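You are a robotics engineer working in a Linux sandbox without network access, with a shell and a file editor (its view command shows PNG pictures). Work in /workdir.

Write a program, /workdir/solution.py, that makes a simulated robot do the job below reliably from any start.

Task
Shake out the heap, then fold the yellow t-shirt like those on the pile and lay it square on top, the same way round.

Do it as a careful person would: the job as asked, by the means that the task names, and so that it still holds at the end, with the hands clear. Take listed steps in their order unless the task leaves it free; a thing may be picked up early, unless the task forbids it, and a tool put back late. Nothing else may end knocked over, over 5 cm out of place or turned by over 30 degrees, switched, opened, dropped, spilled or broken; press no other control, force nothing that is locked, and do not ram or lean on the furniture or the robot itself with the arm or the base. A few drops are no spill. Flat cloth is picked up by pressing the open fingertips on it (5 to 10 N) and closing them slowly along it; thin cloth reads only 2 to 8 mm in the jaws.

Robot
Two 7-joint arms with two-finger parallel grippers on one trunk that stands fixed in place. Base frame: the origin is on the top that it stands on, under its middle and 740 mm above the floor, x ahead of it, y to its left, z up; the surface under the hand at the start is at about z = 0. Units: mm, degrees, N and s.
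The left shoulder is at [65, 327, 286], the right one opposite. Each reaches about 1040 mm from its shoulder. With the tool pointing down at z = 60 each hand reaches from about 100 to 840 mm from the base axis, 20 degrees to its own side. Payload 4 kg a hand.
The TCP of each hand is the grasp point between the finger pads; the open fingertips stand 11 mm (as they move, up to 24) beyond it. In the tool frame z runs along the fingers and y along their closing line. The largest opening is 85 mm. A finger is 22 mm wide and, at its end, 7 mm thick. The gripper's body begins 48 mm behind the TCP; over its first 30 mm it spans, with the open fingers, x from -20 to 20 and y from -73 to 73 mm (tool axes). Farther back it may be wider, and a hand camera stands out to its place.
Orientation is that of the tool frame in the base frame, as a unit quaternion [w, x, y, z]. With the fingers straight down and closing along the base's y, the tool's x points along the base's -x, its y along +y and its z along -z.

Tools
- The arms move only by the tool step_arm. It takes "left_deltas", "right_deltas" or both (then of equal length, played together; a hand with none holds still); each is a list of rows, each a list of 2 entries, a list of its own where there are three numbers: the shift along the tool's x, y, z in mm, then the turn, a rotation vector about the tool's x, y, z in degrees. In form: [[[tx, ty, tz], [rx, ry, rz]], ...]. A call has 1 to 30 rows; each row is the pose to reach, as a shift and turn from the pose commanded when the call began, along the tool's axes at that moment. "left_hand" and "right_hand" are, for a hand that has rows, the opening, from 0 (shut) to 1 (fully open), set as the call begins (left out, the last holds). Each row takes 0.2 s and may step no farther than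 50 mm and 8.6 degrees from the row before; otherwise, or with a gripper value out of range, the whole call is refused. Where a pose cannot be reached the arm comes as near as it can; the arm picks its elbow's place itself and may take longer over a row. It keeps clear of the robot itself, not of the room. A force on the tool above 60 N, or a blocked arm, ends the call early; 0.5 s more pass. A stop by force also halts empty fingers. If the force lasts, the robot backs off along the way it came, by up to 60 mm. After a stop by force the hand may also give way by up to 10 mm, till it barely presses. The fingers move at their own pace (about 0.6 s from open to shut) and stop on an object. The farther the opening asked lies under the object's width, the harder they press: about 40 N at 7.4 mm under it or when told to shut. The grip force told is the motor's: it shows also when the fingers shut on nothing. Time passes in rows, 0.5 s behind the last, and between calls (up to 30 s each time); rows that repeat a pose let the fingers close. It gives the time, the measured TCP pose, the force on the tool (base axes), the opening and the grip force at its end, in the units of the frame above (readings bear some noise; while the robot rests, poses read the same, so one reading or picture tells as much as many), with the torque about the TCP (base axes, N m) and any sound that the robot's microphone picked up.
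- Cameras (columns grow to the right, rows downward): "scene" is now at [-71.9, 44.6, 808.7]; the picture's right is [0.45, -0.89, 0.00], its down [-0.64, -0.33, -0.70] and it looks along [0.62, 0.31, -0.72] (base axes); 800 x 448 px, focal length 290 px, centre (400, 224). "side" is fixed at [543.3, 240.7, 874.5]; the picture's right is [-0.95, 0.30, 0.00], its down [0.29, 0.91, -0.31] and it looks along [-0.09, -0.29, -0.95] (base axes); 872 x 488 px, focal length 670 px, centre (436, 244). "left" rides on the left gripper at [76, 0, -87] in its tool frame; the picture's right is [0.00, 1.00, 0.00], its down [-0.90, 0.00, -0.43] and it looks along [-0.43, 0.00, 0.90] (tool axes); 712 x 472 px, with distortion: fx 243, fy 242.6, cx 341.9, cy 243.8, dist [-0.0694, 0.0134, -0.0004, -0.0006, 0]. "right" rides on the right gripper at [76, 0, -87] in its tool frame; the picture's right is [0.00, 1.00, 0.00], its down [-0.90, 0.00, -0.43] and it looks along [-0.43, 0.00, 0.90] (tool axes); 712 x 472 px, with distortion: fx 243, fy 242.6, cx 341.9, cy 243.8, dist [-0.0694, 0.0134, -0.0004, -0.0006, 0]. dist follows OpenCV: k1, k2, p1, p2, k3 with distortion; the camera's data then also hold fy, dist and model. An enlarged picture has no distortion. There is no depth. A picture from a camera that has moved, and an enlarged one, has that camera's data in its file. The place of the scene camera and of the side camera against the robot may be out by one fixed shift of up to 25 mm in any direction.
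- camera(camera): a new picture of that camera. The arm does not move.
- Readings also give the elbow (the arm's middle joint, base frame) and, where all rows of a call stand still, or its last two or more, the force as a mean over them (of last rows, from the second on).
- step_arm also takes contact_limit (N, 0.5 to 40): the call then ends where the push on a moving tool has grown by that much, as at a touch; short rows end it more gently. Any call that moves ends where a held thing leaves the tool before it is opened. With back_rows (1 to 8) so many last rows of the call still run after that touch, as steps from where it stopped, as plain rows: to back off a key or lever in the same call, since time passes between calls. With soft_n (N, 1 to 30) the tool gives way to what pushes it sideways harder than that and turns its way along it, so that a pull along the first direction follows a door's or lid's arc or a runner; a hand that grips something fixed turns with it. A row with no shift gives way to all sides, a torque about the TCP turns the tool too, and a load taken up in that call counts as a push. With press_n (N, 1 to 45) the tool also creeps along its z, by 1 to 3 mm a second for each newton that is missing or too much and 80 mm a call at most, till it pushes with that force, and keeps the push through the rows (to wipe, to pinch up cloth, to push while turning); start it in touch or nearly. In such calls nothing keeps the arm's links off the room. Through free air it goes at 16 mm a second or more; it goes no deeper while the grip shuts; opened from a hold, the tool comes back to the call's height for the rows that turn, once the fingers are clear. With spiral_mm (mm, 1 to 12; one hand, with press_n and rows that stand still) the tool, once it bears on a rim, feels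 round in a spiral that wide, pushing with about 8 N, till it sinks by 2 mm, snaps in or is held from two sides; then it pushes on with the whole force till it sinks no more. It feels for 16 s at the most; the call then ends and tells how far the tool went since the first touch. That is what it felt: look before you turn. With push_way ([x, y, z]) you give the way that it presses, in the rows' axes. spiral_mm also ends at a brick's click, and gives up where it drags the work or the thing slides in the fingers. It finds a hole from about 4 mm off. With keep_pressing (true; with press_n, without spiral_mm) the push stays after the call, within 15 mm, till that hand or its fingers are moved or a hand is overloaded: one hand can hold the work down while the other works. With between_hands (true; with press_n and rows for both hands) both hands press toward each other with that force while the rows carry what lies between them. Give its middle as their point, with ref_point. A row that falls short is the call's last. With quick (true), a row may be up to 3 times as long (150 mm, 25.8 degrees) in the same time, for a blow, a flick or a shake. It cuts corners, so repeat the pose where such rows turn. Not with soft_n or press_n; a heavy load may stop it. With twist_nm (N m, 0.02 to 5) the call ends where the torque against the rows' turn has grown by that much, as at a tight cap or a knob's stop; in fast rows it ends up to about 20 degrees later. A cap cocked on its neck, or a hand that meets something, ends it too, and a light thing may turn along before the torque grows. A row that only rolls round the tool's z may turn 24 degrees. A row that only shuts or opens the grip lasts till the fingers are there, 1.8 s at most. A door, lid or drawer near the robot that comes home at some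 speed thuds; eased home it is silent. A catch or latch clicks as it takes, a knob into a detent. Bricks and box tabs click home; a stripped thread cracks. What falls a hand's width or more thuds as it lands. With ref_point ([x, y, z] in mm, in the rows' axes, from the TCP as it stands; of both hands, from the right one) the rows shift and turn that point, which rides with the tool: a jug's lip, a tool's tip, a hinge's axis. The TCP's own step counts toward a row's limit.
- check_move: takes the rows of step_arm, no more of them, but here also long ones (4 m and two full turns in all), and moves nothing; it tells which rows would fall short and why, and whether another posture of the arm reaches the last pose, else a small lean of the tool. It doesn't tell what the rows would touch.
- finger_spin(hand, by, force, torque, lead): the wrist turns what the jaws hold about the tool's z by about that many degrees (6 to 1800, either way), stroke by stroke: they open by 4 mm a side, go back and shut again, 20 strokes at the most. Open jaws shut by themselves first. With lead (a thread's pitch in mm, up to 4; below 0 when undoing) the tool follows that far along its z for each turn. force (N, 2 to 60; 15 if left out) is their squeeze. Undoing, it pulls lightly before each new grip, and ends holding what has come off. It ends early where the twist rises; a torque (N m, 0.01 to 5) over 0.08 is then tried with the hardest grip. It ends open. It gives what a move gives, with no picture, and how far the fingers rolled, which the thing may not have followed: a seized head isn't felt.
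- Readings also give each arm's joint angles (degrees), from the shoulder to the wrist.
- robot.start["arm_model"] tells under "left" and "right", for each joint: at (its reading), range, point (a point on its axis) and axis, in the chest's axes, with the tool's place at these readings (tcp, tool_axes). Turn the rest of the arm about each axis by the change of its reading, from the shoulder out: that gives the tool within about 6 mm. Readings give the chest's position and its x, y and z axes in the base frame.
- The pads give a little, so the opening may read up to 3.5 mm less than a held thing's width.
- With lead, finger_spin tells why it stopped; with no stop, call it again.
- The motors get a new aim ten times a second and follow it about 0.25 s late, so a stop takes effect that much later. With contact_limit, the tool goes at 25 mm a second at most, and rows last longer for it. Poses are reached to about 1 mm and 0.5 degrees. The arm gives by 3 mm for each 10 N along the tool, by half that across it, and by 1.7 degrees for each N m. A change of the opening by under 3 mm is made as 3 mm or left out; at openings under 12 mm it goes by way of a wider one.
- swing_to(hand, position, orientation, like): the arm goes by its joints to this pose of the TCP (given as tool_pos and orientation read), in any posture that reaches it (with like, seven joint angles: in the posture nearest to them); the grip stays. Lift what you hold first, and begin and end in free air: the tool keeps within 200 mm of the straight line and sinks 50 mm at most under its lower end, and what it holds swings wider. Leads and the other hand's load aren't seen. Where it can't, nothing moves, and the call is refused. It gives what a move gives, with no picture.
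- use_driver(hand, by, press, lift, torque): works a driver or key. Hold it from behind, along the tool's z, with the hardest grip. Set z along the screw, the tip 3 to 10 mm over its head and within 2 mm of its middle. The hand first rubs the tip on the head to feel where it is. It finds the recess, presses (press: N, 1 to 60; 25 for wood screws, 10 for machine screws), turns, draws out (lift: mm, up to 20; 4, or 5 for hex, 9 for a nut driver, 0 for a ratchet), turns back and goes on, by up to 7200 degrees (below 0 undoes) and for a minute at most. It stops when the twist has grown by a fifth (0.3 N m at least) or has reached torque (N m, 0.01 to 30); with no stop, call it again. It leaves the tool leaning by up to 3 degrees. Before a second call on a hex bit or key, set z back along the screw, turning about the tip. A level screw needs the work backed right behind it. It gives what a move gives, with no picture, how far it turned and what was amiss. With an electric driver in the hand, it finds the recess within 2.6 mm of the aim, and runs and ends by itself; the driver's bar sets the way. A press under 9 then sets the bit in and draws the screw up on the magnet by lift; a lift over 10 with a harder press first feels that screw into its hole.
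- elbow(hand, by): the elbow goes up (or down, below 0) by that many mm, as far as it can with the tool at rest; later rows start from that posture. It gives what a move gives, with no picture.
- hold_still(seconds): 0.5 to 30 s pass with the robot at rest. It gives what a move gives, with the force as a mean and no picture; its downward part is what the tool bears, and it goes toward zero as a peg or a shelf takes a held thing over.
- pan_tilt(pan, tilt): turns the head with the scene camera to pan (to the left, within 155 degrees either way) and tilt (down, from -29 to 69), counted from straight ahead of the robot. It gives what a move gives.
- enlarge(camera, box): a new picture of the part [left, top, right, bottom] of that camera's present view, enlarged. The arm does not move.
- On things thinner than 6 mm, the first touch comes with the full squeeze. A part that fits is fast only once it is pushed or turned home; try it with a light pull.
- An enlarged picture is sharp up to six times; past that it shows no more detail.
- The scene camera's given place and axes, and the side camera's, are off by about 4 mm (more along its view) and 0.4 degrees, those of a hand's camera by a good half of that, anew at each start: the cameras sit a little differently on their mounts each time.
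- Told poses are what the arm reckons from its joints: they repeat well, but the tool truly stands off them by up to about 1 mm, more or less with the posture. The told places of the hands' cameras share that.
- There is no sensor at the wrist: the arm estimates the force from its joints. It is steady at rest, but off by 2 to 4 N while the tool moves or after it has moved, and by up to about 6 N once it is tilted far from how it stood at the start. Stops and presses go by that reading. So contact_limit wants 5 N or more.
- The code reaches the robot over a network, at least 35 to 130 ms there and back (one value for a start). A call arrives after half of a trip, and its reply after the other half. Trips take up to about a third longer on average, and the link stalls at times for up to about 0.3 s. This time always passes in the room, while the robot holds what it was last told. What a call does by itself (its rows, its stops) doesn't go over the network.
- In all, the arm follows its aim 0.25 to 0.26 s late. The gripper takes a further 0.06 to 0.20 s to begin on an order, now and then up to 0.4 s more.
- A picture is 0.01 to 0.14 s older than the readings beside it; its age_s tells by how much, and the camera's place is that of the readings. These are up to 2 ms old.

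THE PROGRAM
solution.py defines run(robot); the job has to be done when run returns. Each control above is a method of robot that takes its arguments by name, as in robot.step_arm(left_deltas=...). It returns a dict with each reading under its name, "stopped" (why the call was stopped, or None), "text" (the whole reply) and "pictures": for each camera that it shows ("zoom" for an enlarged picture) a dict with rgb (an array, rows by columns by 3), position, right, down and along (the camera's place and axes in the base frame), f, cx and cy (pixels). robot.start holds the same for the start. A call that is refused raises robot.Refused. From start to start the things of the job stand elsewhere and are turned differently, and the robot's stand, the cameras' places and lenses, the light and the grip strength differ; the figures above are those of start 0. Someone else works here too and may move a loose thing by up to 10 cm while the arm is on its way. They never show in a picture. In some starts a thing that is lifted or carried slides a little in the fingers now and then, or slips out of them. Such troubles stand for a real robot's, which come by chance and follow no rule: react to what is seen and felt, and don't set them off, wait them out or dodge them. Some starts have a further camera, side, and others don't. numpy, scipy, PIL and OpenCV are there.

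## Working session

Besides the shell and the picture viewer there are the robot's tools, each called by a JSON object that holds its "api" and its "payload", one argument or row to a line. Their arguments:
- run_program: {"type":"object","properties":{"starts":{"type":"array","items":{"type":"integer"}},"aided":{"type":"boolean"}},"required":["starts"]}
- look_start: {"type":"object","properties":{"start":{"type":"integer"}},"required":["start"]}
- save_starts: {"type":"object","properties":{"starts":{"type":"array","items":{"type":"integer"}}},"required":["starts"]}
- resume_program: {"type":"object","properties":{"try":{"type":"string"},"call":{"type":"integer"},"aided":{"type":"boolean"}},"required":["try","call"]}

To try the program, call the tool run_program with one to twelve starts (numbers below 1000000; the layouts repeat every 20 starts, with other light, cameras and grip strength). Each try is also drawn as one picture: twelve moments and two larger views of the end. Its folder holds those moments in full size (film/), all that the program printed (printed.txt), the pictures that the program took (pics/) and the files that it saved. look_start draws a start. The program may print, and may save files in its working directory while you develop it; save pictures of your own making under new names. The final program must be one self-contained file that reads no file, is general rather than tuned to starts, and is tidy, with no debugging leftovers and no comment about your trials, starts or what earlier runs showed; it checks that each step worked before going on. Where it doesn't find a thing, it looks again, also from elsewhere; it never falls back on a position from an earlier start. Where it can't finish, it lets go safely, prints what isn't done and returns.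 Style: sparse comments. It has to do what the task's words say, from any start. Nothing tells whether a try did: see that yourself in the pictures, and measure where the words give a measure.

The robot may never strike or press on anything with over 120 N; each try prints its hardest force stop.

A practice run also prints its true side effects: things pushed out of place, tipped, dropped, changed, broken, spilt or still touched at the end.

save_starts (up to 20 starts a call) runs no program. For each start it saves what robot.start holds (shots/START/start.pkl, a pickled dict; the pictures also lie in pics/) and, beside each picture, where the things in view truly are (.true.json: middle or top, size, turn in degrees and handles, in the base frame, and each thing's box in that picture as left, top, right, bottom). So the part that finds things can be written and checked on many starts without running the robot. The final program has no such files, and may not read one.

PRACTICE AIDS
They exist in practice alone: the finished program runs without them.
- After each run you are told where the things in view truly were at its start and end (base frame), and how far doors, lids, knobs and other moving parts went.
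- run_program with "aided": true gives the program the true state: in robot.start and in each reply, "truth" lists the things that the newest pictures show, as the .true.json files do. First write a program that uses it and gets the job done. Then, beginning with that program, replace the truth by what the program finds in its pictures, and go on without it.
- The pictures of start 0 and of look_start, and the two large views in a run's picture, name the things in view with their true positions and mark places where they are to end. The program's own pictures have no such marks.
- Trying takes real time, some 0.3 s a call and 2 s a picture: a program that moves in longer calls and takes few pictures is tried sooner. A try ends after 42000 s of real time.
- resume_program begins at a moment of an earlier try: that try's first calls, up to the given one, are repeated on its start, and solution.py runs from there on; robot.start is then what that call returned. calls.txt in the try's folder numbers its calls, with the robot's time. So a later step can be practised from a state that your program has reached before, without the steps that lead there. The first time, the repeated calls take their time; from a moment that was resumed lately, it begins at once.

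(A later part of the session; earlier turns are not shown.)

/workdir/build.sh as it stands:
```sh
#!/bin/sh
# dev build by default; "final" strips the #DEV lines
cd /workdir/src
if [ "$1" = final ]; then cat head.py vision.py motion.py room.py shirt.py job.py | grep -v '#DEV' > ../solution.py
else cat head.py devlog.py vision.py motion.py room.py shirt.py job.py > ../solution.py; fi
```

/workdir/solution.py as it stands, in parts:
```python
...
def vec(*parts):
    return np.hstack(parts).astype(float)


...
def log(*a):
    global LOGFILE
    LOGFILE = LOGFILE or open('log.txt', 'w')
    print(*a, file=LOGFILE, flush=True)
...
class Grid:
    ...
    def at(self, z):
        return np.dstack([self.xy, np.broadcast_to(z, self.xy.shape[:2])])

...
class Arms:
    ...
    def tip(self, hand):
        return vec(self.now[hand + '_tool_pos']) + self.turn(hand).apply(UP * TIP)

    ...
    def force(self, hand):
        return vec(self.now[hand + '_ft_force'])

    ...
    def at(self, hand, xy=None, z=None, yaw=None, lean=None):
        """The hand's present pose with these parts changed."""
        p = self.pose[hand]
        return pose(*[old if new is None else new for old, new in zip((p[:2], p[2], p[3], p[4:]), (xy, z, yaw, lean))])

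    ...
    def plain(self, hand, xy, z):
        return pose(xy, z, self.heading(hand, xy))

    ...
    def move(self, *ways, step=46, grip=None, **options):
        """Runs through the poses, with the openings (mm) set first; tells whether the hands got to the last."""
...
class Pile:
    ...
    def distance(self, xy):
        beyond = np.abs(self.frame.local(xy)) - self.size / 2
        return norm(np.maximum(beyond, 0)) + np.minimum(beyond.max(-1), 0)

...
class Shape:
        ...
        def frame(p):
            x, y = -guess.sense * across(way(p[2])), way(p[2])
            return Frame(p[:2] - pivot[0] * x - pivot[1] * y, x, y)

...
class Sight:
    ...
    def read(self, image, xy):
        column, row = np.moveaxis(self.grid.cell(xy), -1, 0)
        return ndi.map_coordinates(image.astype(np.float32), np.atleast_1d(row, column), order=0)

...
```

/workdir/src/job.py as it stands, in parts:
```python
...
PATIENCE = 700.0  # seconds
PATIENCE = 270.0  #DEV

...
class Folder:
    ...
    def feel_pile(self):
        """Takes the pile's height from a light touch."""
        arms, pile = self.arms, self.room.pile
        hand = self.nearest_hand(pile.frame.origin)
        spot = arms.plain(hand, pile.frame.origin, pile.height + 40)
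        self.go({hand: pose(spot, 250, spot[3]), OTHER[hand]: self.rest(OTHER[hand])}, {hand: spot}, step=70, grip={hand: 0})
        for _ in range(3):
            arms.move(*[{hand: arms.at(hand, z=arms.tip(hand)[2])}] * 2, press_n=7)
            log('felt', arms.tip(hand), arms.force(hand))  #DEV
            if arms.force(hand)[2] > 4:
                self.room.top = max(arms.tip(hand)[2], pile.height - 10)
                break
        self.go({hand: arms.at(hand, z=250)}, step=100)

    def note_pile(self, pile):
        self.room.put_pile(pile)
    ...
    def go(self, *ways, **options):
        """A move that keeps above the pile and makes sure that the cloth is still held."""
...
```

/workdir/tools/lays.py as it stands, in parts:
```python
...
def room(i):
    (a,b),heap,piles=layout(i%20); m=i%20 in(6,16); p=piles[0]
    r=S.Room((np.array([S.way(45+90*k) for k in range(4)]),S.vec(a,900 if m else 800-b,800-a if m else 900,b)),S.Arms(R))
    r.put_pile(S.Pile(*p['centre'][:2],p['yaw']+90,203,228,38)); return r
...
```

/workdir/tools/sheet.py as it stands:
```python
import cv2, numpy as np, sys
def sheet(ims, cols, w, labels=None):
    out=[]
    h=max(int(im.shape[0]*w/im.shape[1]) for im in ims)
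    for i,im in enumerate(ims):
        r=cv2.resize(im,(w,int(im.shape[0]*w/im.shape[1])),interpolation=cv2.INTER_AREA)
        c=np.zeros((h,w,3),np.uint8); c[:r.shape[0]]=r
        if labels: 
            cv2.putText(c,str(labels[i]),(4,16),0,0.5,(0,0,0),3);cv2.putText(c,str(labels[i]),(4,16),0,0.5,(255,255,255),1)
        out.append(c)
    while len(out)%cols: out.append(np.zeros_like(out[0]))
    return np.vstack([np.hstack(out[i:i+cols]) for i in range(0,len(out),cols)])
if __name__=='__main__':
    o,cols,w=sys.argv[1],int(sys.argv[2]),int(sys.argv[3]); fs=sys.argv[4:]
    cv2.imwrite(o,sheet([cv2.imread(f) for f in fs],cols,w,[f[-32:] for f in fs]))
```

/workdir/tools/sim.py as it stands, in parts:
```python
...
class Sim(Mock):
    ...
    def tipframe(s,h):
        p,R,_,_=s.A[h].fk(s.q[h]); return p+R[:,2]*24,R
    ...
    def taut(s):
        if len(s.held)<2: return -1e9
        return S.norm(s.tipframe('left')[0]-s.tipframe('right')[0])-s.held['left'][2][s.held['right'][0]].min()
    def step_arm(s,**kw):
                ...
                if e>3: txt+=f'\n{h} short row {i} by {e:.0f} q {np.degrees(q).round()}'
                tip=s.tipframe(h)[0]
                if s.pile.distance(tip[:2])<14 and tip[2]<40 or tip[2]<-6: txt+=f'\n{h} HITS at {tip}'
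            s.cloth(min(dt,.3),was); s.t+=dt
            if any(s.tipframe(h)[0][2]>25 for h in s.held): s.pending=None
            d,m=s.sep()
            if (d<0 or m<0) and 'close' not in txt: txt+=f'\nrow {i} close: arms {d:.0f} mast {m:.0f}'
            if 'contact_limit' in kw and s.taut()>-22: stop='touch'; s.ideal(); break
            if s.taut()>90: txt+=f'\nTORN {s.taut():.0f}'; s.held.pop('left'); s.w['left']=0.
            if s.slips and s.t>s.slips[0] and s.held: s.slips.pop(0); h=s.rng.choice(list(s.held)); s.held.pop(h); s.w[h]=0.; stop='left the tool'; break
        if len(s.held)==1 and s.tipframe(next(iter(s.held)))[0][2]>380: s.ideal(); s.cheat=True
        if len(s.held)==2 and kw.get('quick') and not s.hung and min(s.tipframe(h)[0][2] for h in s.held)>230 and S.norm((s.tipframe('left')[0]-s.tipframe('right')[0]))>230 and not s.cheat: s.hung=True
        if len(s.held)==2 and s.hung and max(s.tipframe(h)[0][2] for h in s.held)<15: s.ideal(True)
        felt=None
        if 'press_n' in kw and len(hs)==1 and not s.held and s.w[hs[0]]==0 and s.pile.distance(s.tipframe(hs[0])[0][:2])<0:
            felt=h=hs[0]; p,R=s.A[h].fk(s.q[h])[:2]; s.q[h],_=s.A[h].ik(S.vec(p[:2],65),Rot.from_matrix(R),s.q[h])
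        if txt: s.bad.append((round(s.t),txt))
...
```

```bash
cd /workdir; for s in 120 124 129 136; do grep -E 'felt|^pile|feel_pile' runs/012_start$s/log.txt | cut -c1-200; done
```

```text
pile [335. 371.] 149 [195. 220.] 44.0 table [662. 280. 716. 530.] 45.0
  #11 t=24.8 work/feel_pile 9 L[339. 370. 106.] F[-2. -1. -1.] w0.0 q[ -7.  17.   2. 133.  -2.  30.   2.] R[ 321. -480.  401.] F[-1.  0. -0.] w85.2 q[-16.  -2.  13.  92.   0.  90.   0.]  
  #12 t=25.7 work/feel_pile 2 L[335. 370. 101.] F[-1. -2.  0.] w0.0 q[ -7.  18.   2. 134.  -2.  29.   3.]  
felt [335. 370.  77.] [-1. -2.  0.]
  #13 t=26.7 work/feel_pile 2 L[334. 371.  95.] F[-1. -1.  0.] w0.0 q[ -6.  19.   3. 134.  -2.  27.   2.]  
felt [334. 371.  71.] [-1. -1.  0.]
  #14 t=27.7 work/feel_pile 2 L[335. 370.  91.] F[-0. -2.  0.] w0.0 q[ -6.  19.   3. 135.  -2.  25.   2.]  
felt [335. 370.  67.] [-0. -2.  0.]
  #15 t=29.1 work/feel_pile 2 L[335. 372. 274.] F[ 0. -1. -1.] w0.0 q[ -6.  -2.   3. 115.   0.  67.   0.]  
pile [188. 133.] 107 [198. 223.] 36.0 table [464. 274. 644. 530.] 45.0
  #11 t=25.9 work/feel_pile 10 L[193. 132.  96.] F[ 1. -0. -0.] w0.0 q[ 35.  18. -26. 138.  18.  29. -19.] R[ 321. -480.  401.] F[ 1. -1.  0.] w85.1 q[-17.  -2.  13.  92.   0.  90.  -0.]  
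  #12 t=26.9 work/feel_pile 2 L[188. 132.  92.] F[ 0. -1.  0.] w0.0 q[ 36.  20. -26. 138.  18.  28. -20.]  
felt [188. 133.  68.] [ 0. -1.  0.]
  #13 t=27.9 work/feel_pile 2 L[189. 132.  88.] F[ 0. -1.  2.] w0.0 q[ 36.  20. -26. 138.  18.  28. -20.]  
felt [188. 133.  64.] [ 0. -1.  2.]
  #14 t=28.9 work/feel_pile 2 L[188. 131.  85.] F[ 2. -1.  0.] w0.0 q[ 37.  21. -25. 138.  19.  27. -21.]  
felt [188. 132.  61.] [ 2. -1.  0.]
  #15 t=30.3 work/feel_pile 2 L[188. 134. 275.] F[ 0. -0. -0.] w0.0 q[ 20.  -8. -30. 119.  -5.  68.   8.]  
pile [319. 517.] 129 [201. 221.] 40 table [760. 418. 608. 380.] 45.0
  #11 t=24.5 work/feel_pile 10 L[322. 516. 101.] F[ 1. -0.  0.] w0.0 q[-26.  21.  12. 127.  -9.  32.   9.] R[ 320. -480.  403.] F[-0. -2. -1.] w85.3 q[-16.  -2.  13.  91.   1.  91.  -1.]  
  #12 t=25.6 work/feel_pile 2 L[319. 516.  96.] F[2. 1. 1.] w0.0 q[-27.  22.  12. 127.  -9.  31.   9.]  
felt [319. 516.  72.] [2. 1. 1.]
  #13 t=26.6 work/feel_pile 2 L[320. 518.  94.] F[ 2. -0.  0.] w0.0 q[-27.  23.  12. 127.  -9.  31.  10.]  
felt [320. 517.  70.] [ 2. -0.  0.]
  #14 t=27.6 work/feel_pile 2 L[320. 516.  89.] F[ 1. -0.  0.] w0.0 q[-26.  23.  12. 128.  -9.  30.  10.]  
felt [320. 516.  65.] [ 1. -0.  0.]
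  #15 t=28.9 work/feel_pile 2 L[317. 518. 274.] F[ 2.  1. -0.] w0.0 q[-22.   3.  15. 110.  -1.  67.   2.]  
pile [ 448. -186.] 48 [199. 224.] 36.0 table [470. 644. 328. 662.] 45.0
  #11 t=24.8 work/feel_pile 9 L[322. 480. 402.] F[-0. -0.  2.] w85.1 q[-16.  -2.  14.  92.   0.  91.   0.] R[ 450. -186.  100.] F[ 2. -1.  0.] w0.0 q[ 14.  31.  -8. 109.   6.  40.  -6.]  
  #12 t=25.8 work/feel_pile 2 R[ 449. -186.   94.] F[0. 0. 1.] w0.0 q[ 14.  31.  -8. 110.   6.  40.  -6.]  
felt [ 449. -186.   71.] [0. 0. 1.]
  #13 t=26.8 work/feel_pile 2 R[ 448. -186.   91.] F[ 1. -0.  0.] w0.0 q[ 15.  32.  -8. 110.   7.  38.  -7.]  
felt [ 448. -186.   67.] [ 1. -0.  0.]
  #14 t=27.8 work/feel_pile 2 R[ 448. -186.   85.] F[1. 0. 2.] w0.0 q[ 15.  32.  -8. 110.   7.  38.  -7.]  
felt [ 448. -186.   61.] [1. 0. 2.]
  #15 t=28.9 work/feel_pile 2 R[ 448. -187.  274.] F[2. 1. 0.] w0.0 q[ 12.  17. -10.  93.   3.  70.  -2.]  
```

```bash
cd /workdir && python - <<'E'
import re
s=open('src/job.py').read()
old=s[s.index("        for _ in range(3):\n            arms.move(*[{hand: arms.at(hand, z=arms.tip(hand)[2])}] * 2, press_n=7)"):s.index("        self.go({hand: arms.at(hand, z=250)}, step=100)\n\n    def note_pile")]
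new='''        if not arms.move({hand: arms.at(hand, z=0)}, contact_limit=6):
            arms.move(*[{hand: arms.at(hand)}] * 2, press_n=6)
            self.room.top = arms.tip(hand)[2]
        log('felt', arms.tip(hand), arms.force(hand))  #DEV
'''
s=s.replace(old,new)
s=s.replace("spot = arms.plain(hand, pile.frame.origin, pile.height + 40)","spot = arms.plain(hand, pile.frame.origin, pile.height + 35)")
open('src/job.py','w').write(s)
s=open('tools/sim.py').read()
s=s.replace("""            if s.taut()>90:""","""            if 'contact_limit' in kw and len(hs)==1 and not s.held and s.w[hs[0]]==0 and s.pile.distance(s.tipframe(hs[0])[0][:2])<0 and s.tipframe(hs[0])[0][2]<41:
                h=hs[0]; p,R=s.A[h].fk(s.q[h])[:2]; s.q[h],_=s.A[h].ik(S.vec(p[:2],65),Rot.from_matrix(R),s.q[h]); stop='touch'; txt=''; break
            if s.taut()>90:""")
open('tools/sim.py','w').write(s)
E
./build.sh && sed -i 's/^PATIENCE = 270.0  #DEV/PATIENCE = 0.0  #DEV/' solution.py && sed -n '/def feel_pile/,/def note_pile/p' solution.py
```

```text
    def feel_pile(self):
        """Takes the pile's height from a light touch."""
        arms, pile = self.arms, self.room.pile
        hand = self.nearest_hand(pile.frame.origin)
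        spot = arms.plain(hand, pile.frame.origin, pile.height + 35)
        self.go({hand: pose(spot, 250, spot[3]), OTHER[hand]: self.rest(OTHER[hand])}, {hand: spot}, step=70, grip={hand: 0})
        if not arms.move({hand: arms.at(hand, z=0)}, contact_limit=6):
            arms.move(*[{hand: arms.at(hand)}] * 2, press_n=6)
            self.room.top = arms.tip(hand)[2]
        log('felt', arms.tip(hand), arms.force(hand))  #DEV
        self.go({hand: arms.at(hand, z=250)}, step=100)

    def note_pile(self, pile):
```

{"api": "run_program", "payload": {
  "starts": [124,129],
  "aided": true
}}

```text
start 124: the program ran to its end; ended at 33 s after 16 calls; force stops 0; side effects: none; picture: runs/013_start124/film.png
truly, at the start (base frame, mm): yellow t-shirt middle [469.0, -51.0, 35.0], its own corners (two of the hem, then the upper outer ends) [[503.0, 22.0, 2.0], [491.0, -56.0, 1.0], [371.0, -30.0, 1.0], [559.0, -22.0, 3.0]], the middle of its top edge [386.0, -118.0, 2.0], 18% lying open; folded yellow t-shirt middle [188.0, 134.0, 31.0], turned 18.0 degrees; folded yellow t-shirt middle [183.0, 131.0, 10.0], turned 16.0 degrees
truly, at the end (base frame, mm): yellow t-shirt middle [469.0, -51.0, 35.0], its own corners (two of the hem, then the upper outer ends) [[503.0, 22.0, 2.0], [491.0, -56.0, 1.0], [371.0, -30.0, 1.0], [559.0, -22.0, 3.0]], the middle of its top edge [386.0, -118.0, 2.0], 18% lying open
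Not done: the shirt is not folded and stacked

start 129: the program ran to its end; ended at 31 s after 16 calls; force stops 0; side effects: none; picture: runs/013_start129/film.png
truly, at the start (base frame, mm): yellow t-shirt middle [518.0, 326.0, 35.0], its own corners (two of the hem, then the upper outer ends) [[581.0, 378.0, 2.0], [537.0, 313.0, 1.0], [440.0, 389.0, 1.0], [612.0, 314.0, 3.0]], the middle of its top edge [415.0, 303.0, 2.0], 17% lying open; folded yellow t-shirt middle [315.0, 524.0, 31.0], turned 40.0 degrees; folded yellow t-shirt middle [317.0, 527.0, 10.0], turned 39.0 degrees
truly, at the end (base frame, mm): yellow t-shirt middle [518.0, 326.0, 35.0], its own corners (two of the hem, then the upper outer ends) [[581.0, 378.0, 2.0], [537.0, 313.0, 1.0], [440.0, 389.0, 1.0], [612.0, 314.0, 3.0]], the middle of its top edge [415.0, 303.0, 2.0], 17% lying open; folded yellow t-shirt middle [315.0, 524.0, 31.0], turned 40.0 degrees; folded yellow t-shirt middle [317.0, 527.0, 10.0], turned 39.0 degrees
Not done: the shirt is not folded and stacked
```

```bash
cd /workdir; for s in 124 129; do grep -E 'felt|^pile|feel_pile' runs/013_start$s/log.txt | cut -c1-300; done
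```

```text
pile [188. 133.] 106 [200. 223.] 36.0 table [464. 274. 636. 530.] 45.0
  #11 t=24.7 work/feel_pile 10 L[190. 134.  93.] F[-1. -1.  1.] w0.0 q[ 38.  18. -23. 139.  15.  27. -16.] R[ 322. -481.  402.] F[-0.  0.  0.] w85.1 q[-18.  -2.  12.  91.   0.  91.  -0.]  
  #12 t=26.8 work/feel_pile 2 L[191. 131.  66.] F[-1. -1. -0.] w0.0 q[ 42.  25. -18. 138.  19.  24. -20.] STOP stopped in row 2 (left hand): the force on the tool changed by as much as was asked; the commanded pose now lies on the row's line, as far along as the tool got NOTE ["stopped in row 2 (lef
  #13 t=27.8 work/feel_pile 2 L[190. 131.  63.] F[-0. -1.  3.] w0.0 q[ 42.  25. -19. 138.  19.  24. -20.]  
felt [189. 132.  39.] [-0. -1.  3.]
  #14 t=29.3 work/feel_pile 3 L[191. 131. 273.] F[ 0. -1. -3.] w0.0 q[ 28.  -3. -27. 116.  -1.  71.   2.]  
pile [320. 517.] 130 [200. 223.] 40 table [760. 418. 612. 380.] 45.0
  #11 t=24.0 work/feel_pile 10 L[324. 518.  97.] F[ 0. -1.  0.] w0.0 q[-24.  22.  14. 127. -10.  32.  11.] R[ 320. -480.  402.] F[ 0. -2.  1.] w85.3 q[-16.  -2.  14.  91.   0.  91.   0.]  
  #12 t=26.2 work/feel_pile 2 L[320. 517.  65.] F[ 0. -0.  1.] w0.0 q[-27.  27.  12. 129. -13.  25.  14.] STOP stopped in row 2 (left hand): the force on the tool changed by as much as was asked; the commanded pose now lies on the row's line, as far along as the tool got NOTE ["stopped in row 2 (lef
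  #13 t=27.2 work/feel_pile 2 L[320. 517.  64.] F[ 1. -0.  1.] w0.0 q[-28.  27.  11. 129. -14.  25.  14.]  
felt [320. 517.  40.] [ 1. -0.  1.]
  #14 t=28.6 work/feel_pile 3 L[320. 515. 274.] F[ 0.  1. -0.] w0.0 q[-19.   3.  18. 110.  -1.  67.   2.]  
```

```bash
cd /workdir && python - <<'E'
s=open('src/job.py').read()
s=s.replace("            arms.move(*[{hand: arms.at(hand)}] * 2, press_n=6)\n            self.room.top = arms.tip(hand)[2]\n","            self.room.top = arms.tip(hand)[2]\n")
open('src/job.py','w').write(s)
E
./build.sh && grep -n "^PATIENCE" solution.py && cp -r src old/src_014
```

```text
816:PATIENCE = 700.0  # seconds
817:PATIENCE = 270.0  #DEV
```

{"api": "run_program", "payload": {
  "starts": [120,124,129,136,132,137],
  "aided": true
}}

```text
start 120: the program ran to its end; ended at 275 s after 194 calls; force stops 0; side effects: none; picture: runs/014_start120/film.png
truly, at the start (base frame, mm): yellow t-shirt middle [623.0, 85.0, 35.0], its own corners (two of the hem, then the upper outer ends) [[676.0, 146.0, 2.0], [643.0, 75.0, 1.0], [535.0, 133.0, 1.0], [718.0, 88.0, 3.0]], the middle of its top edge [525.0, 44.0, 2.0], 18% lying open; folded yellow t-shirt middle [329.0, 371.0, 31.0], turned 59.0 degrees; folded yellow t-shirt middle [322.0, 368.0, 10.0], turned 57.0 degrees
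truly, at the end (base frame, mm): yellow t-shirt middle [360.0, 368.0, 51.0], its own corners (two of the hem, then the upper outer ends) [[234.0, 377.0, 43.0], [298.0, 381.0, 46.0], [305.0, 378.0, 44.0], [348.0, 390.0, 51.0]], the middle of its top edge [231.0, 422.0, 45.0], 33% lying open; folded yellow t-shirt middle [329.0, 371.0, 31.0], turned 59.0 degrees; folded yellow t-shirt middle [322.0, 368.0, 10.0], turned 57.0 degrees
Not done: the shirt is not folded and stacked

start 124: the program ran to its end; ended at 311 s after 172 calls; force stops 0; side effects: none; picture: runs/014_start124/film.png
truly, at the start (base frame, mm): yellow t-shirt middle [469.0, -51.0, 35.0], its own corners (two of the hem, then the upper outer ends) [[503.0, 22.0, 2.0], [491.0, -56.0, 1.0], [371.0, -30.0, 1.0], [559.0, -22.0, 3.0]], the middle of its top edge [386.0, -118.0, 2.0], 18% lying open; folded yellow t-shirt middle [188.0, 134.0, 31.0], turned 18.0 degrees; folded yellow t-shirt middle [183.0, 131.0, 10.0], turned 16.0 degrees
truly, at the end (base frame, mm): yellow t-shirt middle [336.0, -36.0, 8.0], its own corners (two of the hem, then the upper outer ends) [[608.0, 75.0, -2.0], [521.0, -256.0, -13.0], [168.0, -250.0, 4.0], [328.0, 216.0, 4.0]], the middle of its top edge [252.0, -43.0, 7.0], 77% lying open
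Not done: the shirt is not folded and stacked

start 129: the program ran to its end; ended at 287 s after 162 calls; force stops 0; side effects: none; picture: runs/014_start129/film.png
truly, at the start (base frame, mm): yellow t-shirt middle [518.0, 326.0, 35.0], its own corners (two of the hem, then the upper outer ends) [[581.0, 378.0, 2.0], [537.0, 313.0, 1.0], [440.0, 389.0, 1.0], [612.0, 314.0, 3.0]], the middle of its top edge [415.0, 303.0, 2.0], 17% lying open; folded yellow t-shirt middle [315.0, 524.0, 31.0], turned 40.0 degrees; folded yellow t-shirt middle [317.0, 527.0, 10.0], turned 39.0 degrees
truly, at the end (base frame, mm): yellow t-shirt middle [531.0, 185.0, -7.0], its own corners (two of the hem, then the upper outer ends) [[305.0, 385.0, 21.0], [303.0, 74.0, 2.0], [552.0, 2.0, -122.0], [691.0, 401.0, 8.0]], the middle of its top edge [709.0, 151.0, -46.0], 78% lying open; folded yellow t-shirt middle [309.0, 531.0, 31.0], turned 40.0 degrees; folded yellow t-shirt middle [313.0, 531.0, 10.0], turned 39.0 degrees
Not done: the shirt is not folded and stacked

start 136: the program ran to its end; ended at 305 s after 174 calls; force stops 0; side effects: none; picture: runs/014_start136/film.png
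truly, at the start (base frame, mm): yellow t-shirt middle [229.0, -511.0, 35.0], its own corners (two of the hem, then the upper outer ends) [[296.0, -556.0, 2.0], [221.0, -533.0, 1.0], [264.0, -418.0, 1.0], [244.0, -605.0, 3.0]], the middle of its top edge [175.0, -419.0, 2.0], 17% lying open; folded yellow t-shirt middle [447.0, -184.0, 31.0], turned -42.0 degrees; folded yellow t-shirt middle [447.0, -179.0, 10.0], turned -43.0 degrees
truly, at the end (base frame, mm): yellow t-shirt middle [340.0, -264.0, 20.0], its own corners (two of the hem, then the upper outer ends) [[256.0, 33.0, 9.0], [421.0, -213.0, 43.0], [208.0, -531.0, 9.0], [551.0, -145.0, 50.0]], the middle of its top edge [462.0, -409.0, 2.0], 62% lying open
Not done: the shirt is not folded and stacked

start 132: the program ran to its end; ended at 292 s after 158 calls; force stops 0; side effects: none; picture: runs/014_start132/film.png
truly, at the start (base frame, mm): yellow t-shirt middle [566.0, 164.0, 35.0], its own corners (two of the hem, then the upper outer ends) [[623.0, 221.0, 2.0], [586.0, 152.0, 1.0], [481.0, 217.0, 1.0], [661.0, 160.0, 3.0]], the middle of its top edge [465.0, 129.0, 2.0], 17% lying open; folded yellow t-shirt middle [331.0, 280.0, 31.0], turned 25.0 degrees; folded yellow t-shirt middle [329.0, 280.0, 10.0], turned 23.0 degrees
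truly, at the end (base frame, mm): yellow t-shirt middle [351.0, -40.0, 5.0], its own corners (two of the hem, then the upper outer ends) [[480.0, 224.0, 2.0], [631.0, -95.0, 2.0], [372.0, -327.0, 10.0], [135.0, 152.0, 19.0]], the middle of its top edge [334.0, -47.0, 6.0], 75% lying open; folded yellow t-shirt middle [331.0, 280.0, 31.0], turned 25.0 degrees; folded yellow t-shirt middle [329.0, 280.0, 10.0], turned 23.0 degrees
Not done: the shirt is not folded and stacked

start 137: the program ran to its end; ended at 284 s after 143 calls; force stops 0; side effects: none; picture: runs/014_start137/film.png
truly, at the start (base frame, mm): yellow t-shirt middle [500.0, -57.0, 35.0], its own corners (two of the hem, then the upper outer ends) [[573.0, -24.0, 2.0], [514.0, -76.0, 1.0], [440.0, 23.0, 1.0], [587.0, -94.0, 3.0]], the middle of its top edge [393.0, -54.0, 2.0], 17% lying open; folded yellow t-shirt middle [234.0, 157.0, 31.0], turned 53.0 degrees; folded yellow t-shirt middle [226.0, 154.0, 10.0], turned 52.0 degrees
truly, at the end (base frame, mm): yellow t-shirt middle [316.0, -168.0, 7.0], its own corners (two of the hem, then the upper outer ends) [[492.0, -217.0, 2.0], [335.0, -434.0, -55.0], [502.0, -159.0, 2.0], [235.0, 36.0, 33.0]], the middle of its top edge [270.0, 4.0, 16.0], 52% lying open
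Not done: the shirt is not folded and stacked
```

```bash
cd /workdir; for s in 120 124 129; do echo == $s; grep -v '^  #' runs/014_start$s/log.txt | cut -c1-230; done
```

```text
== 120
   TRUE PILE [([329.0, 371.0], 59.0)]
pile [335. 371.] 149 [195. 221.] 44.0 table [662. 280. 712. 530.] 45.0
felt [335. 371.  41.] [ 0. -0.  0.]
   sight 1 [421.  -3.]
LOST a hand did not get there
   sight 2 [367. -59.]
   sight 3 [467.  44.]
plan ends 0.5 [580.  20.] 170 -1.0
span 530
   sight 4 [422.  48.]
   ink 0
shirt fit 0.96 [243. 367.] [-159.   19.] up False [-245.  361.] [-195.  390.] [135. 421.] [-135.  421.] [-159.   19.]right
   waist [False, False] [0.27, 0.0, 0.0, 0.0, 0.79, 0.23, 0.0, 1.0]
   pairs 11.6[135. 421.][-245.  361.]1 14.5[135. 421.][-195.  390.]1 21.5[-245.  361.][-159.   19.]1 31.4[135. 421.][-245.  361.]0 34.2[135. 421.][-195.  390.]0
span 385
   sight 5 [422.  33.]
   ink 1650
shirt fit 0.93 [195. 394.] [-237.  370.] up True [-155.   21.] [245. 361.]e
   waist [True, True] [0.11, 0.01, 0.0, 0.11, 0.89, 0.19, 0.0, 1.0]
   halve 0.0 3.4 6.2
span 280
pile now [333. 372.] 147.0 [205. 228.] 26.0
   sight 6 [392.  31.]
   ink 1800
   halved [339. -65.] 64 length 242 mark 57.0 sides [173. 174.] [0.95, 1.0, 0.04, 0.052]
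   stack 3.7/1/64 6.6/-1/64 6.6/-1/-116 9.0/1/-116 9.7/1/64 12.6/-1/64 12.6/-1/-116 15.0/1/-116
LOST a hand did not get there
   sight 7 [384. 422.]
LOST the shirt is not where it was laid
   sight 8 [385. 421.]
LOST the shirt is not where it was laid
   sight 9 [382. 422.]
LOST the shirt is not where it was laid
   sight 10 [384. 422.]
LOST the shirt is not where it was laid
   sight 11 [385. 422.]
LOST the shirt is not where it was laid
   sight 12 [384. 422.]
LOST the shirt is not where it was laid
   sight 13 [384. 424.]
LOST the shirt is not where it was laid
== 124
   TRUE PILE [([188.0, 134.0], 18.0)]
pile [188. 133.] 107 [198. 223.] 36.0 table [464. 274. 644. 530.] 45.0
felt [190. 133.  41.] [ 0. -1.  0.]
   sight 1 [463. -41.]
   sight 2 [ 351. -173.]
plan ends 4.9 [310.  90.] -35 1.0
LOST a hand did not get there
LOST a hand did not get there
   sight 3 [ 351. -173.]
plan ends 4.9 [310.  90.] -35 1.0
span 160
   TRUE PILE [([188.0, 135.0], 18.0)]
   sight 4 [441.  -2.]
   ink 1
shirt fit 0.73 [159. 205.] [153.  19.] up False
   pairs
   sight 5 [ 351. -173.]
plan ends 4.9 [310.  90.] -35 1.0
span 454
   sight 6 [441.  -2.]
   ink 0
shirt fit 0.9 [159. 205.] [-213.  382.] up True [-155.   21.] [159. 205.]left [-245.  361.]e
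   waist [False, False] [0.36, 0.06, 0.1, 0.0, 0.81, 0.0, 0.04, 0.42]
   pairs 43.4[-155.   21.][-245.  361.]1 44.0[-245.  361.][-155.   21.]1 63.7[-155.   21.][-245.  361.]0 94.8[-245.  361.][-155.   21.]0
span 398
LOST a hand did not get there
   sight 7 [434.  -3.]
plan ends 6.0 [310. -90.] -5 1.0
span 530
   sight 8 [ 469. -104.]
   ink 1
shirt fit 0.92 [219. 379.] [-135.   19.] up False [135. 421.] [-135.  421.] [245. 361.]e [-135.   19.]right
   waist [False, False] [0.29, 0.0, 0.0, 0.0, 1.0, 0.06, 0.0, 1.0]
   pairs 17.9[245. 361.][-135.  421.]1 42.8[245. 361.][-135.  421.]0 98.5[-135.  421.][245. 361.]1 114.0[-135.  421.][245. 361.]0
REFUSED it found no way there; nothing moved
span 424
   TRUE PILE [([155.0, 145.0], 19.0)]
   sight 9 [431. -29.]
   ink 3
== 129
   TRUE PILE [([315.0, 524.0], 40.0)]
pile [320. 517.] 130 [200. 223.] 40 table [760. 418. 612. 380.] 45.0
felt [320. 517.  40.] [1. 0. 1.]
   sight 1 [341.  91.]
   sight 2 [348. 116.]
plan ends 1.9 [230. 200.] -5 1.0
span 478
   sight 3 [389. 186.]
   ink 11
shirt fit 0.98 [225. 322.] [-213.  382.] up False [-155.   21.] [225. 322.]left [-245.  361.]e
   waist [False, True] [0.2, 0.0, 0.0, 0.89, 1.0, 0.0, 0.0, 0.93]
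   pairs 28.3[-155.   21.][-245.  361.]1 58.3[-245.  361.][-155.   21.]1 65.2[-155.   21.][-245.  361.]0 79.8[-245.  361.][-155.   21.]0
span 404
   sight 4 [434.  75.]
   ink 964
shirt fit 0.98 [129.  19.] [195. 394.] up True [-155.   21.] [245. 361.]e
   waist [False, True] [0.04, 0.0, 0.0, 0.0, 1.0, 0.17, 0.0, 0.92]
   pairs
   sight 5 [348. 116.]
plan ends 1.9 [230. 200.] -5 1.0
span 530
   sight 6 [389. 186.]
   ink 1077
shirt fit 0.91 [159.  61.] [-165.  409.] up True [135. 421.] [159.  61.]left
   waist [False, False] [0.45, 0.01, 0.0, 0.0, 0.0, 0.49, 0.89, 0.72]
   pairs
   sight 7 [313. 166.]
plan ends 2.4 [300. 180.] -25 1.0
span 530
   sight 8 [445. 112.]
   ink 280
shirt fit 0.91 [153.  19.] [-165.  409.] up True [195. 390.] [135. 421.] [-165.  409.]right
   waist [False, False] [0.4, 0.01, 0.0, 0.3, 0.0, 0.6, 0.91, 0.57]
   pairs 17.3[195. 390.][-165.  409.]1 18.5[135. 421.][-165.  409.]1 37.8[195. 390.][-165.  409.]0 41.5[135. 421.][-165.  409.]0
span 398
   TRUE PILE [([309.0, 531.0], 40.0)]
   sight 9 [465. 210.]
   ink 1259
```

```bash
cd /workdir && for s in 136 132 137; do echo == $s; grep -v '^  #' runs/014_start$s/log.txt | cut -c1-230; done; cat tools/tops.py
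```

```text
== 136
   TRUE PILE [([447.0, -184.0], -42.0)]
pile [ 448. -186.] 47 [199. 224.] 36.0 table [470. 644. 328. 662.] 45.0
felt [ 450. -186.   40.] [-0. -0.  2.]
   sight 1 [267. 126.]
   sight 2 [254.  -1.]
plan ends 4.1 [ 210. -270.] 0 1.0
span 530
   sight 3 [ 370. -270.]
   ink 275
shirt fit 0.87 [219. 379.] [-135.   19.] up True [-245.  361.] [-195.  390.] [135. 421.] [219. 379.]left [-155.   21.]e
   waist [False, False] [0.29, 0.0, 0.0, 0.0, 1.0, 0.62, 0.0, 0.24]
   pairs 17.4[219. 379.][-245.  361.]1 30.5[219. 379.][-195.  390.]1 31.7[219. 379.][-245.  361.]0 32.5[135. 421.][-245.  361.]1 43.1[135. 421.][-245.  361.]0
span 494
   sight 4 [516. -38.]
   ink 132
shirt fit 0.91 [219. 379.] [-243.  352.] up False [155.  21.]
   waist [True, True] [0.15, 0.02, 0.02, 1.0, 0.0, 0.0, 1.0, 0.26]
   pairs
   sight 5 [254.  -1.]
plan ends 4.1 [ 210. -270.] 0 1.0
span 530
   sight 6 [ 370. -270.]
   ink 956
shirt fit 0.85 [153.  19.] [-243.  352.] up True [135. 421.] [153.  19.]left [-245.  361.]e
   waist [False, False] [0.24, 0.01, 0.0, 0.43, 0.0, 0.21, 1.0, 0.95]
   pairs 65.1[135. 421.][-245.  361.]1 75.8[135. 421.][-245.  361.]0 171.8[-245.  361.][135. 421.]1 184.6[-245.  361.][135. 421.]0
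LOST the cloth could not be pinched
   sight 7 [ 309. -293.]
   sight 8 [254.  -1.]
plan ends 4.1 [ 210. -270.] 0 1.0
span 530
   sight 9 [ 370. -270.]
   ink 934
== 132
   TRUE PILE [([331.0, 280.0], 25.0)]
pile [333. 274.] 113 [202. 231.] 28.0 table [658. 268. 708. 532.] 45.0
felt [334. 273.  40.] [ 0. -1.  2.]
   sight 1 [453. -31.]
   sight 2 [417. -63.]
plan ends 0.9 [ 270. -110.] 25 1.0
span 530
   sight 3 [415. -42.]
   ink 479
shirt fit 0.94 [219. 379.] [-159.   19.] up True [-245.  361.] [-195.  390.] [-135.  421.] [219. 379.]left [-155.   21.]e
   waist [False, False] [0.32, 0.0, 0.0, 0.0, 1.0, 0.0, 0.0, 0.58]
   pairs 5.4[219. 379.][-245.  361.]1 8.4[219. 379.][-195.  390.]1 15.8[219. 379.][-135.  421.]1 23.8[219. 379.][-245.  361.]0 28.0[-245.  361.][-155.   21.]1
span 481
LOST a hand did not get there
REFUSED it found no way there; nothing moved
REFUSED it found no way there; nothing moved
   sight 4 [481.  18.]
plan ends 0.7 [ 280. -120.] 25 1.0
span 530
   sight 5 [425. -52.]
   ink 71
shirt fit 0.96 [153.  19.] [-213.  382.] up False [245. 361.] [195. 390.] [135. 421.] [155.  21.]e [-213.  382.]right
   waist [False, False] [0.31, 0.0, 0.0, 1.0, 0.0, 0.0, 1.0, 0.59]
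   pairs 4.5[245. 361.][-213.  382.]1 8.4[195. 390.][-213.  382.]1 14.8[135. 421.][-213.  382.]1 26.1[245. 361.][-213.  382.]0 29.4[155.  21.][245. 361.]1
span 478
   sight 6 [442. -20.]
   ink 7
shirt fit 0.95 [240. 346.] [-243.  352.] up True [155.  21.] [245. 361.]e [-245.  361.]e
   waist [False, True] [0.21, 0.0, 0.0, 1.0, 1.0, 0.0, 0.0, 1.0]
   pairs 6.3[245. 361.][-245.  361.]1 27.9[245. 361.][-245.  361.]0 36.9[155.  21.][245. 361.]1 43.2[245. 361.][155.  21.]1 62.9[245. 361.][155.  21.]0
LOST the cloth slipped out
   sight 7 [417. -63.]
plan ends 0.9 [ 270. -110.] 25 1.0
span 511
   sight 8 [415. -42.]
   ink 1
== 137
   TRUE PILE [([234.0, 157.0], 53.0)]
pile [239. 153.] 141 [200. 226.] 32.0 table [460. 266. 684. 530.] 45.0
felt [239. 153.  40.] [ 1. -0.  2.]
   sight 1 [463. -51.]
   sight 2 [ 356. -197.]
plan ends 4.8 [ 250. -140.] 20 1.0
span 481
   sight 3 [400. -85.]
   ink 911
shirt fit 0.96 [219. 379.] [-135.   19.] up True [-245.  361.] [-195.  390.] [-135.  421.] [219. 379.]left [-155.   21.]e
   waist [False, False] [0.29, 0.0, 0.0, 0.0, 0.89, 0.09, 0.0, 0.51]
   pairs 11.0[219. 379.][-245.  361.]1 13.9[219. 379.][-195.  390.]1 23.4[219. 379.][-135.  421.]1 30.0[219. 379.][-245.  361.]0 36.2[219. 379.][-195.  390.]0
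span 484
   sight 4 [447. -96.]
   ink 1124
shirt fit 0.95 [225. 322.] [-213.  382.] up True [-155.   21.]
   waist [False, True] [0.2, 0.02, 0.0, 0.36, 0.91, 0.28, 0.0, 1.0]
   pairs
   sight 5 [477. -27.]
plan ends 4.0 [ 260. -180.] 20 1.0
span 530
   sight 6 [ 410. -125.]
   ink 769
shirt fit 0.95 [123. 430.] [-159.   43.] up False [-159.   43.]right
   waist [False, False] [0.39, 0.03, 0.0, 0.98, 0.0, 0.0, 1.0, 0.52]
   pairs
   sight 7 [477. -27.]
plan ends 4.0 [ 260. -180.] 20 1.0
span 483
   TRUE PILE [([236.0, 158.0], 55.0)]
   sight 8 [ 410. -125.]
   ink 915
"tops.py out run n1,n2 n3,n4 ... : merged top views (x up, y left). options c=x,y h=half r=res z= cols="
import sys,glob,json,numpy as np,cv2; sys.path[:0]=['/workdir','/workdir/tools']
import solution as S
from sheet import sheet
def pic(run,n):
    f=glob.glob(f'/workdir/runs/{run}/pics/{int(n):03d}_*.png')[0]; p=json.load(open(f[:-4]+'.json'))
    p=p.get('camera_data',p)
    for k in('position','right','down','along'): p[k]=np.array(p[k],float)
    p['rgb']=np.ascontiguousarray(cv2.imread(f)[...,::-1]); p['name']=f.split('/')[-1]; return p
def top(pics,c,h,r,z):
    g=S.Grid(c,h,r); best=np.full(g.xy.shape[:2],np.inf); im=np.zeros(g.xy.shape[:2]+(3,),np.uint8)
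    for p in pics:
        rgb,seen=S.look_down(p,g,z); a=S.norm(g.xy-p['position'][:2]); t=seen&(a<best); best[t]=a[t]; im[t]=rgb[t]
    im=np.ascontiguousarray(im[::-1,::-1].transpose(1,0,2)[...,::-1])
    for k in range(-1000,1200,100):
        for j in range(-1000,1200,100):
            cv2.circle(im,(int((c[1]+h-j)/r),int((c[0]+h-k)/r)),1,(255,0,0),-1)
    return im
def pairs(run):
    L=sorted(f.split('/')[-1] for f in glob.glob(f'/workdir/runs/{run}/pics/*.png')); out=[]
    for a,b in zip(L,L[1:]):
        if 'left' in a and 'right' in b and int(b[:3])==int(a[:3])+1 and pic(run,a[:3])['position'][2]>300: out.append((a[:3],b[:3]))
    return out
if __name__=='__main__':
    o=dict(c='420,30',h=380,r=1.3,z=4,cols=3); ims=[]; lab=[]
    for a in sys.argv[2:]:
        if '=' in a: k,v=a.split('='); o[k]=v; continue
        if '_start' in a: run=a; continue
        for ns in (pairs(run)[2:] if a=='all' else [pairs(run)[int(a)]] if a[0]=='-' else [a.split(',')]):
            ims.append(top([pic(run,n) for n in ns],[float(v) for v in o['c'].split(',')],float(o['h']),float(o['r']),float(o['z']))); lab.append(run[4:]+' '+','.join(ns))
    cv2.imwrite(sys.argv[1],sheet(ims,int(o['cols']),ims[0].shape[1],lab))
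```

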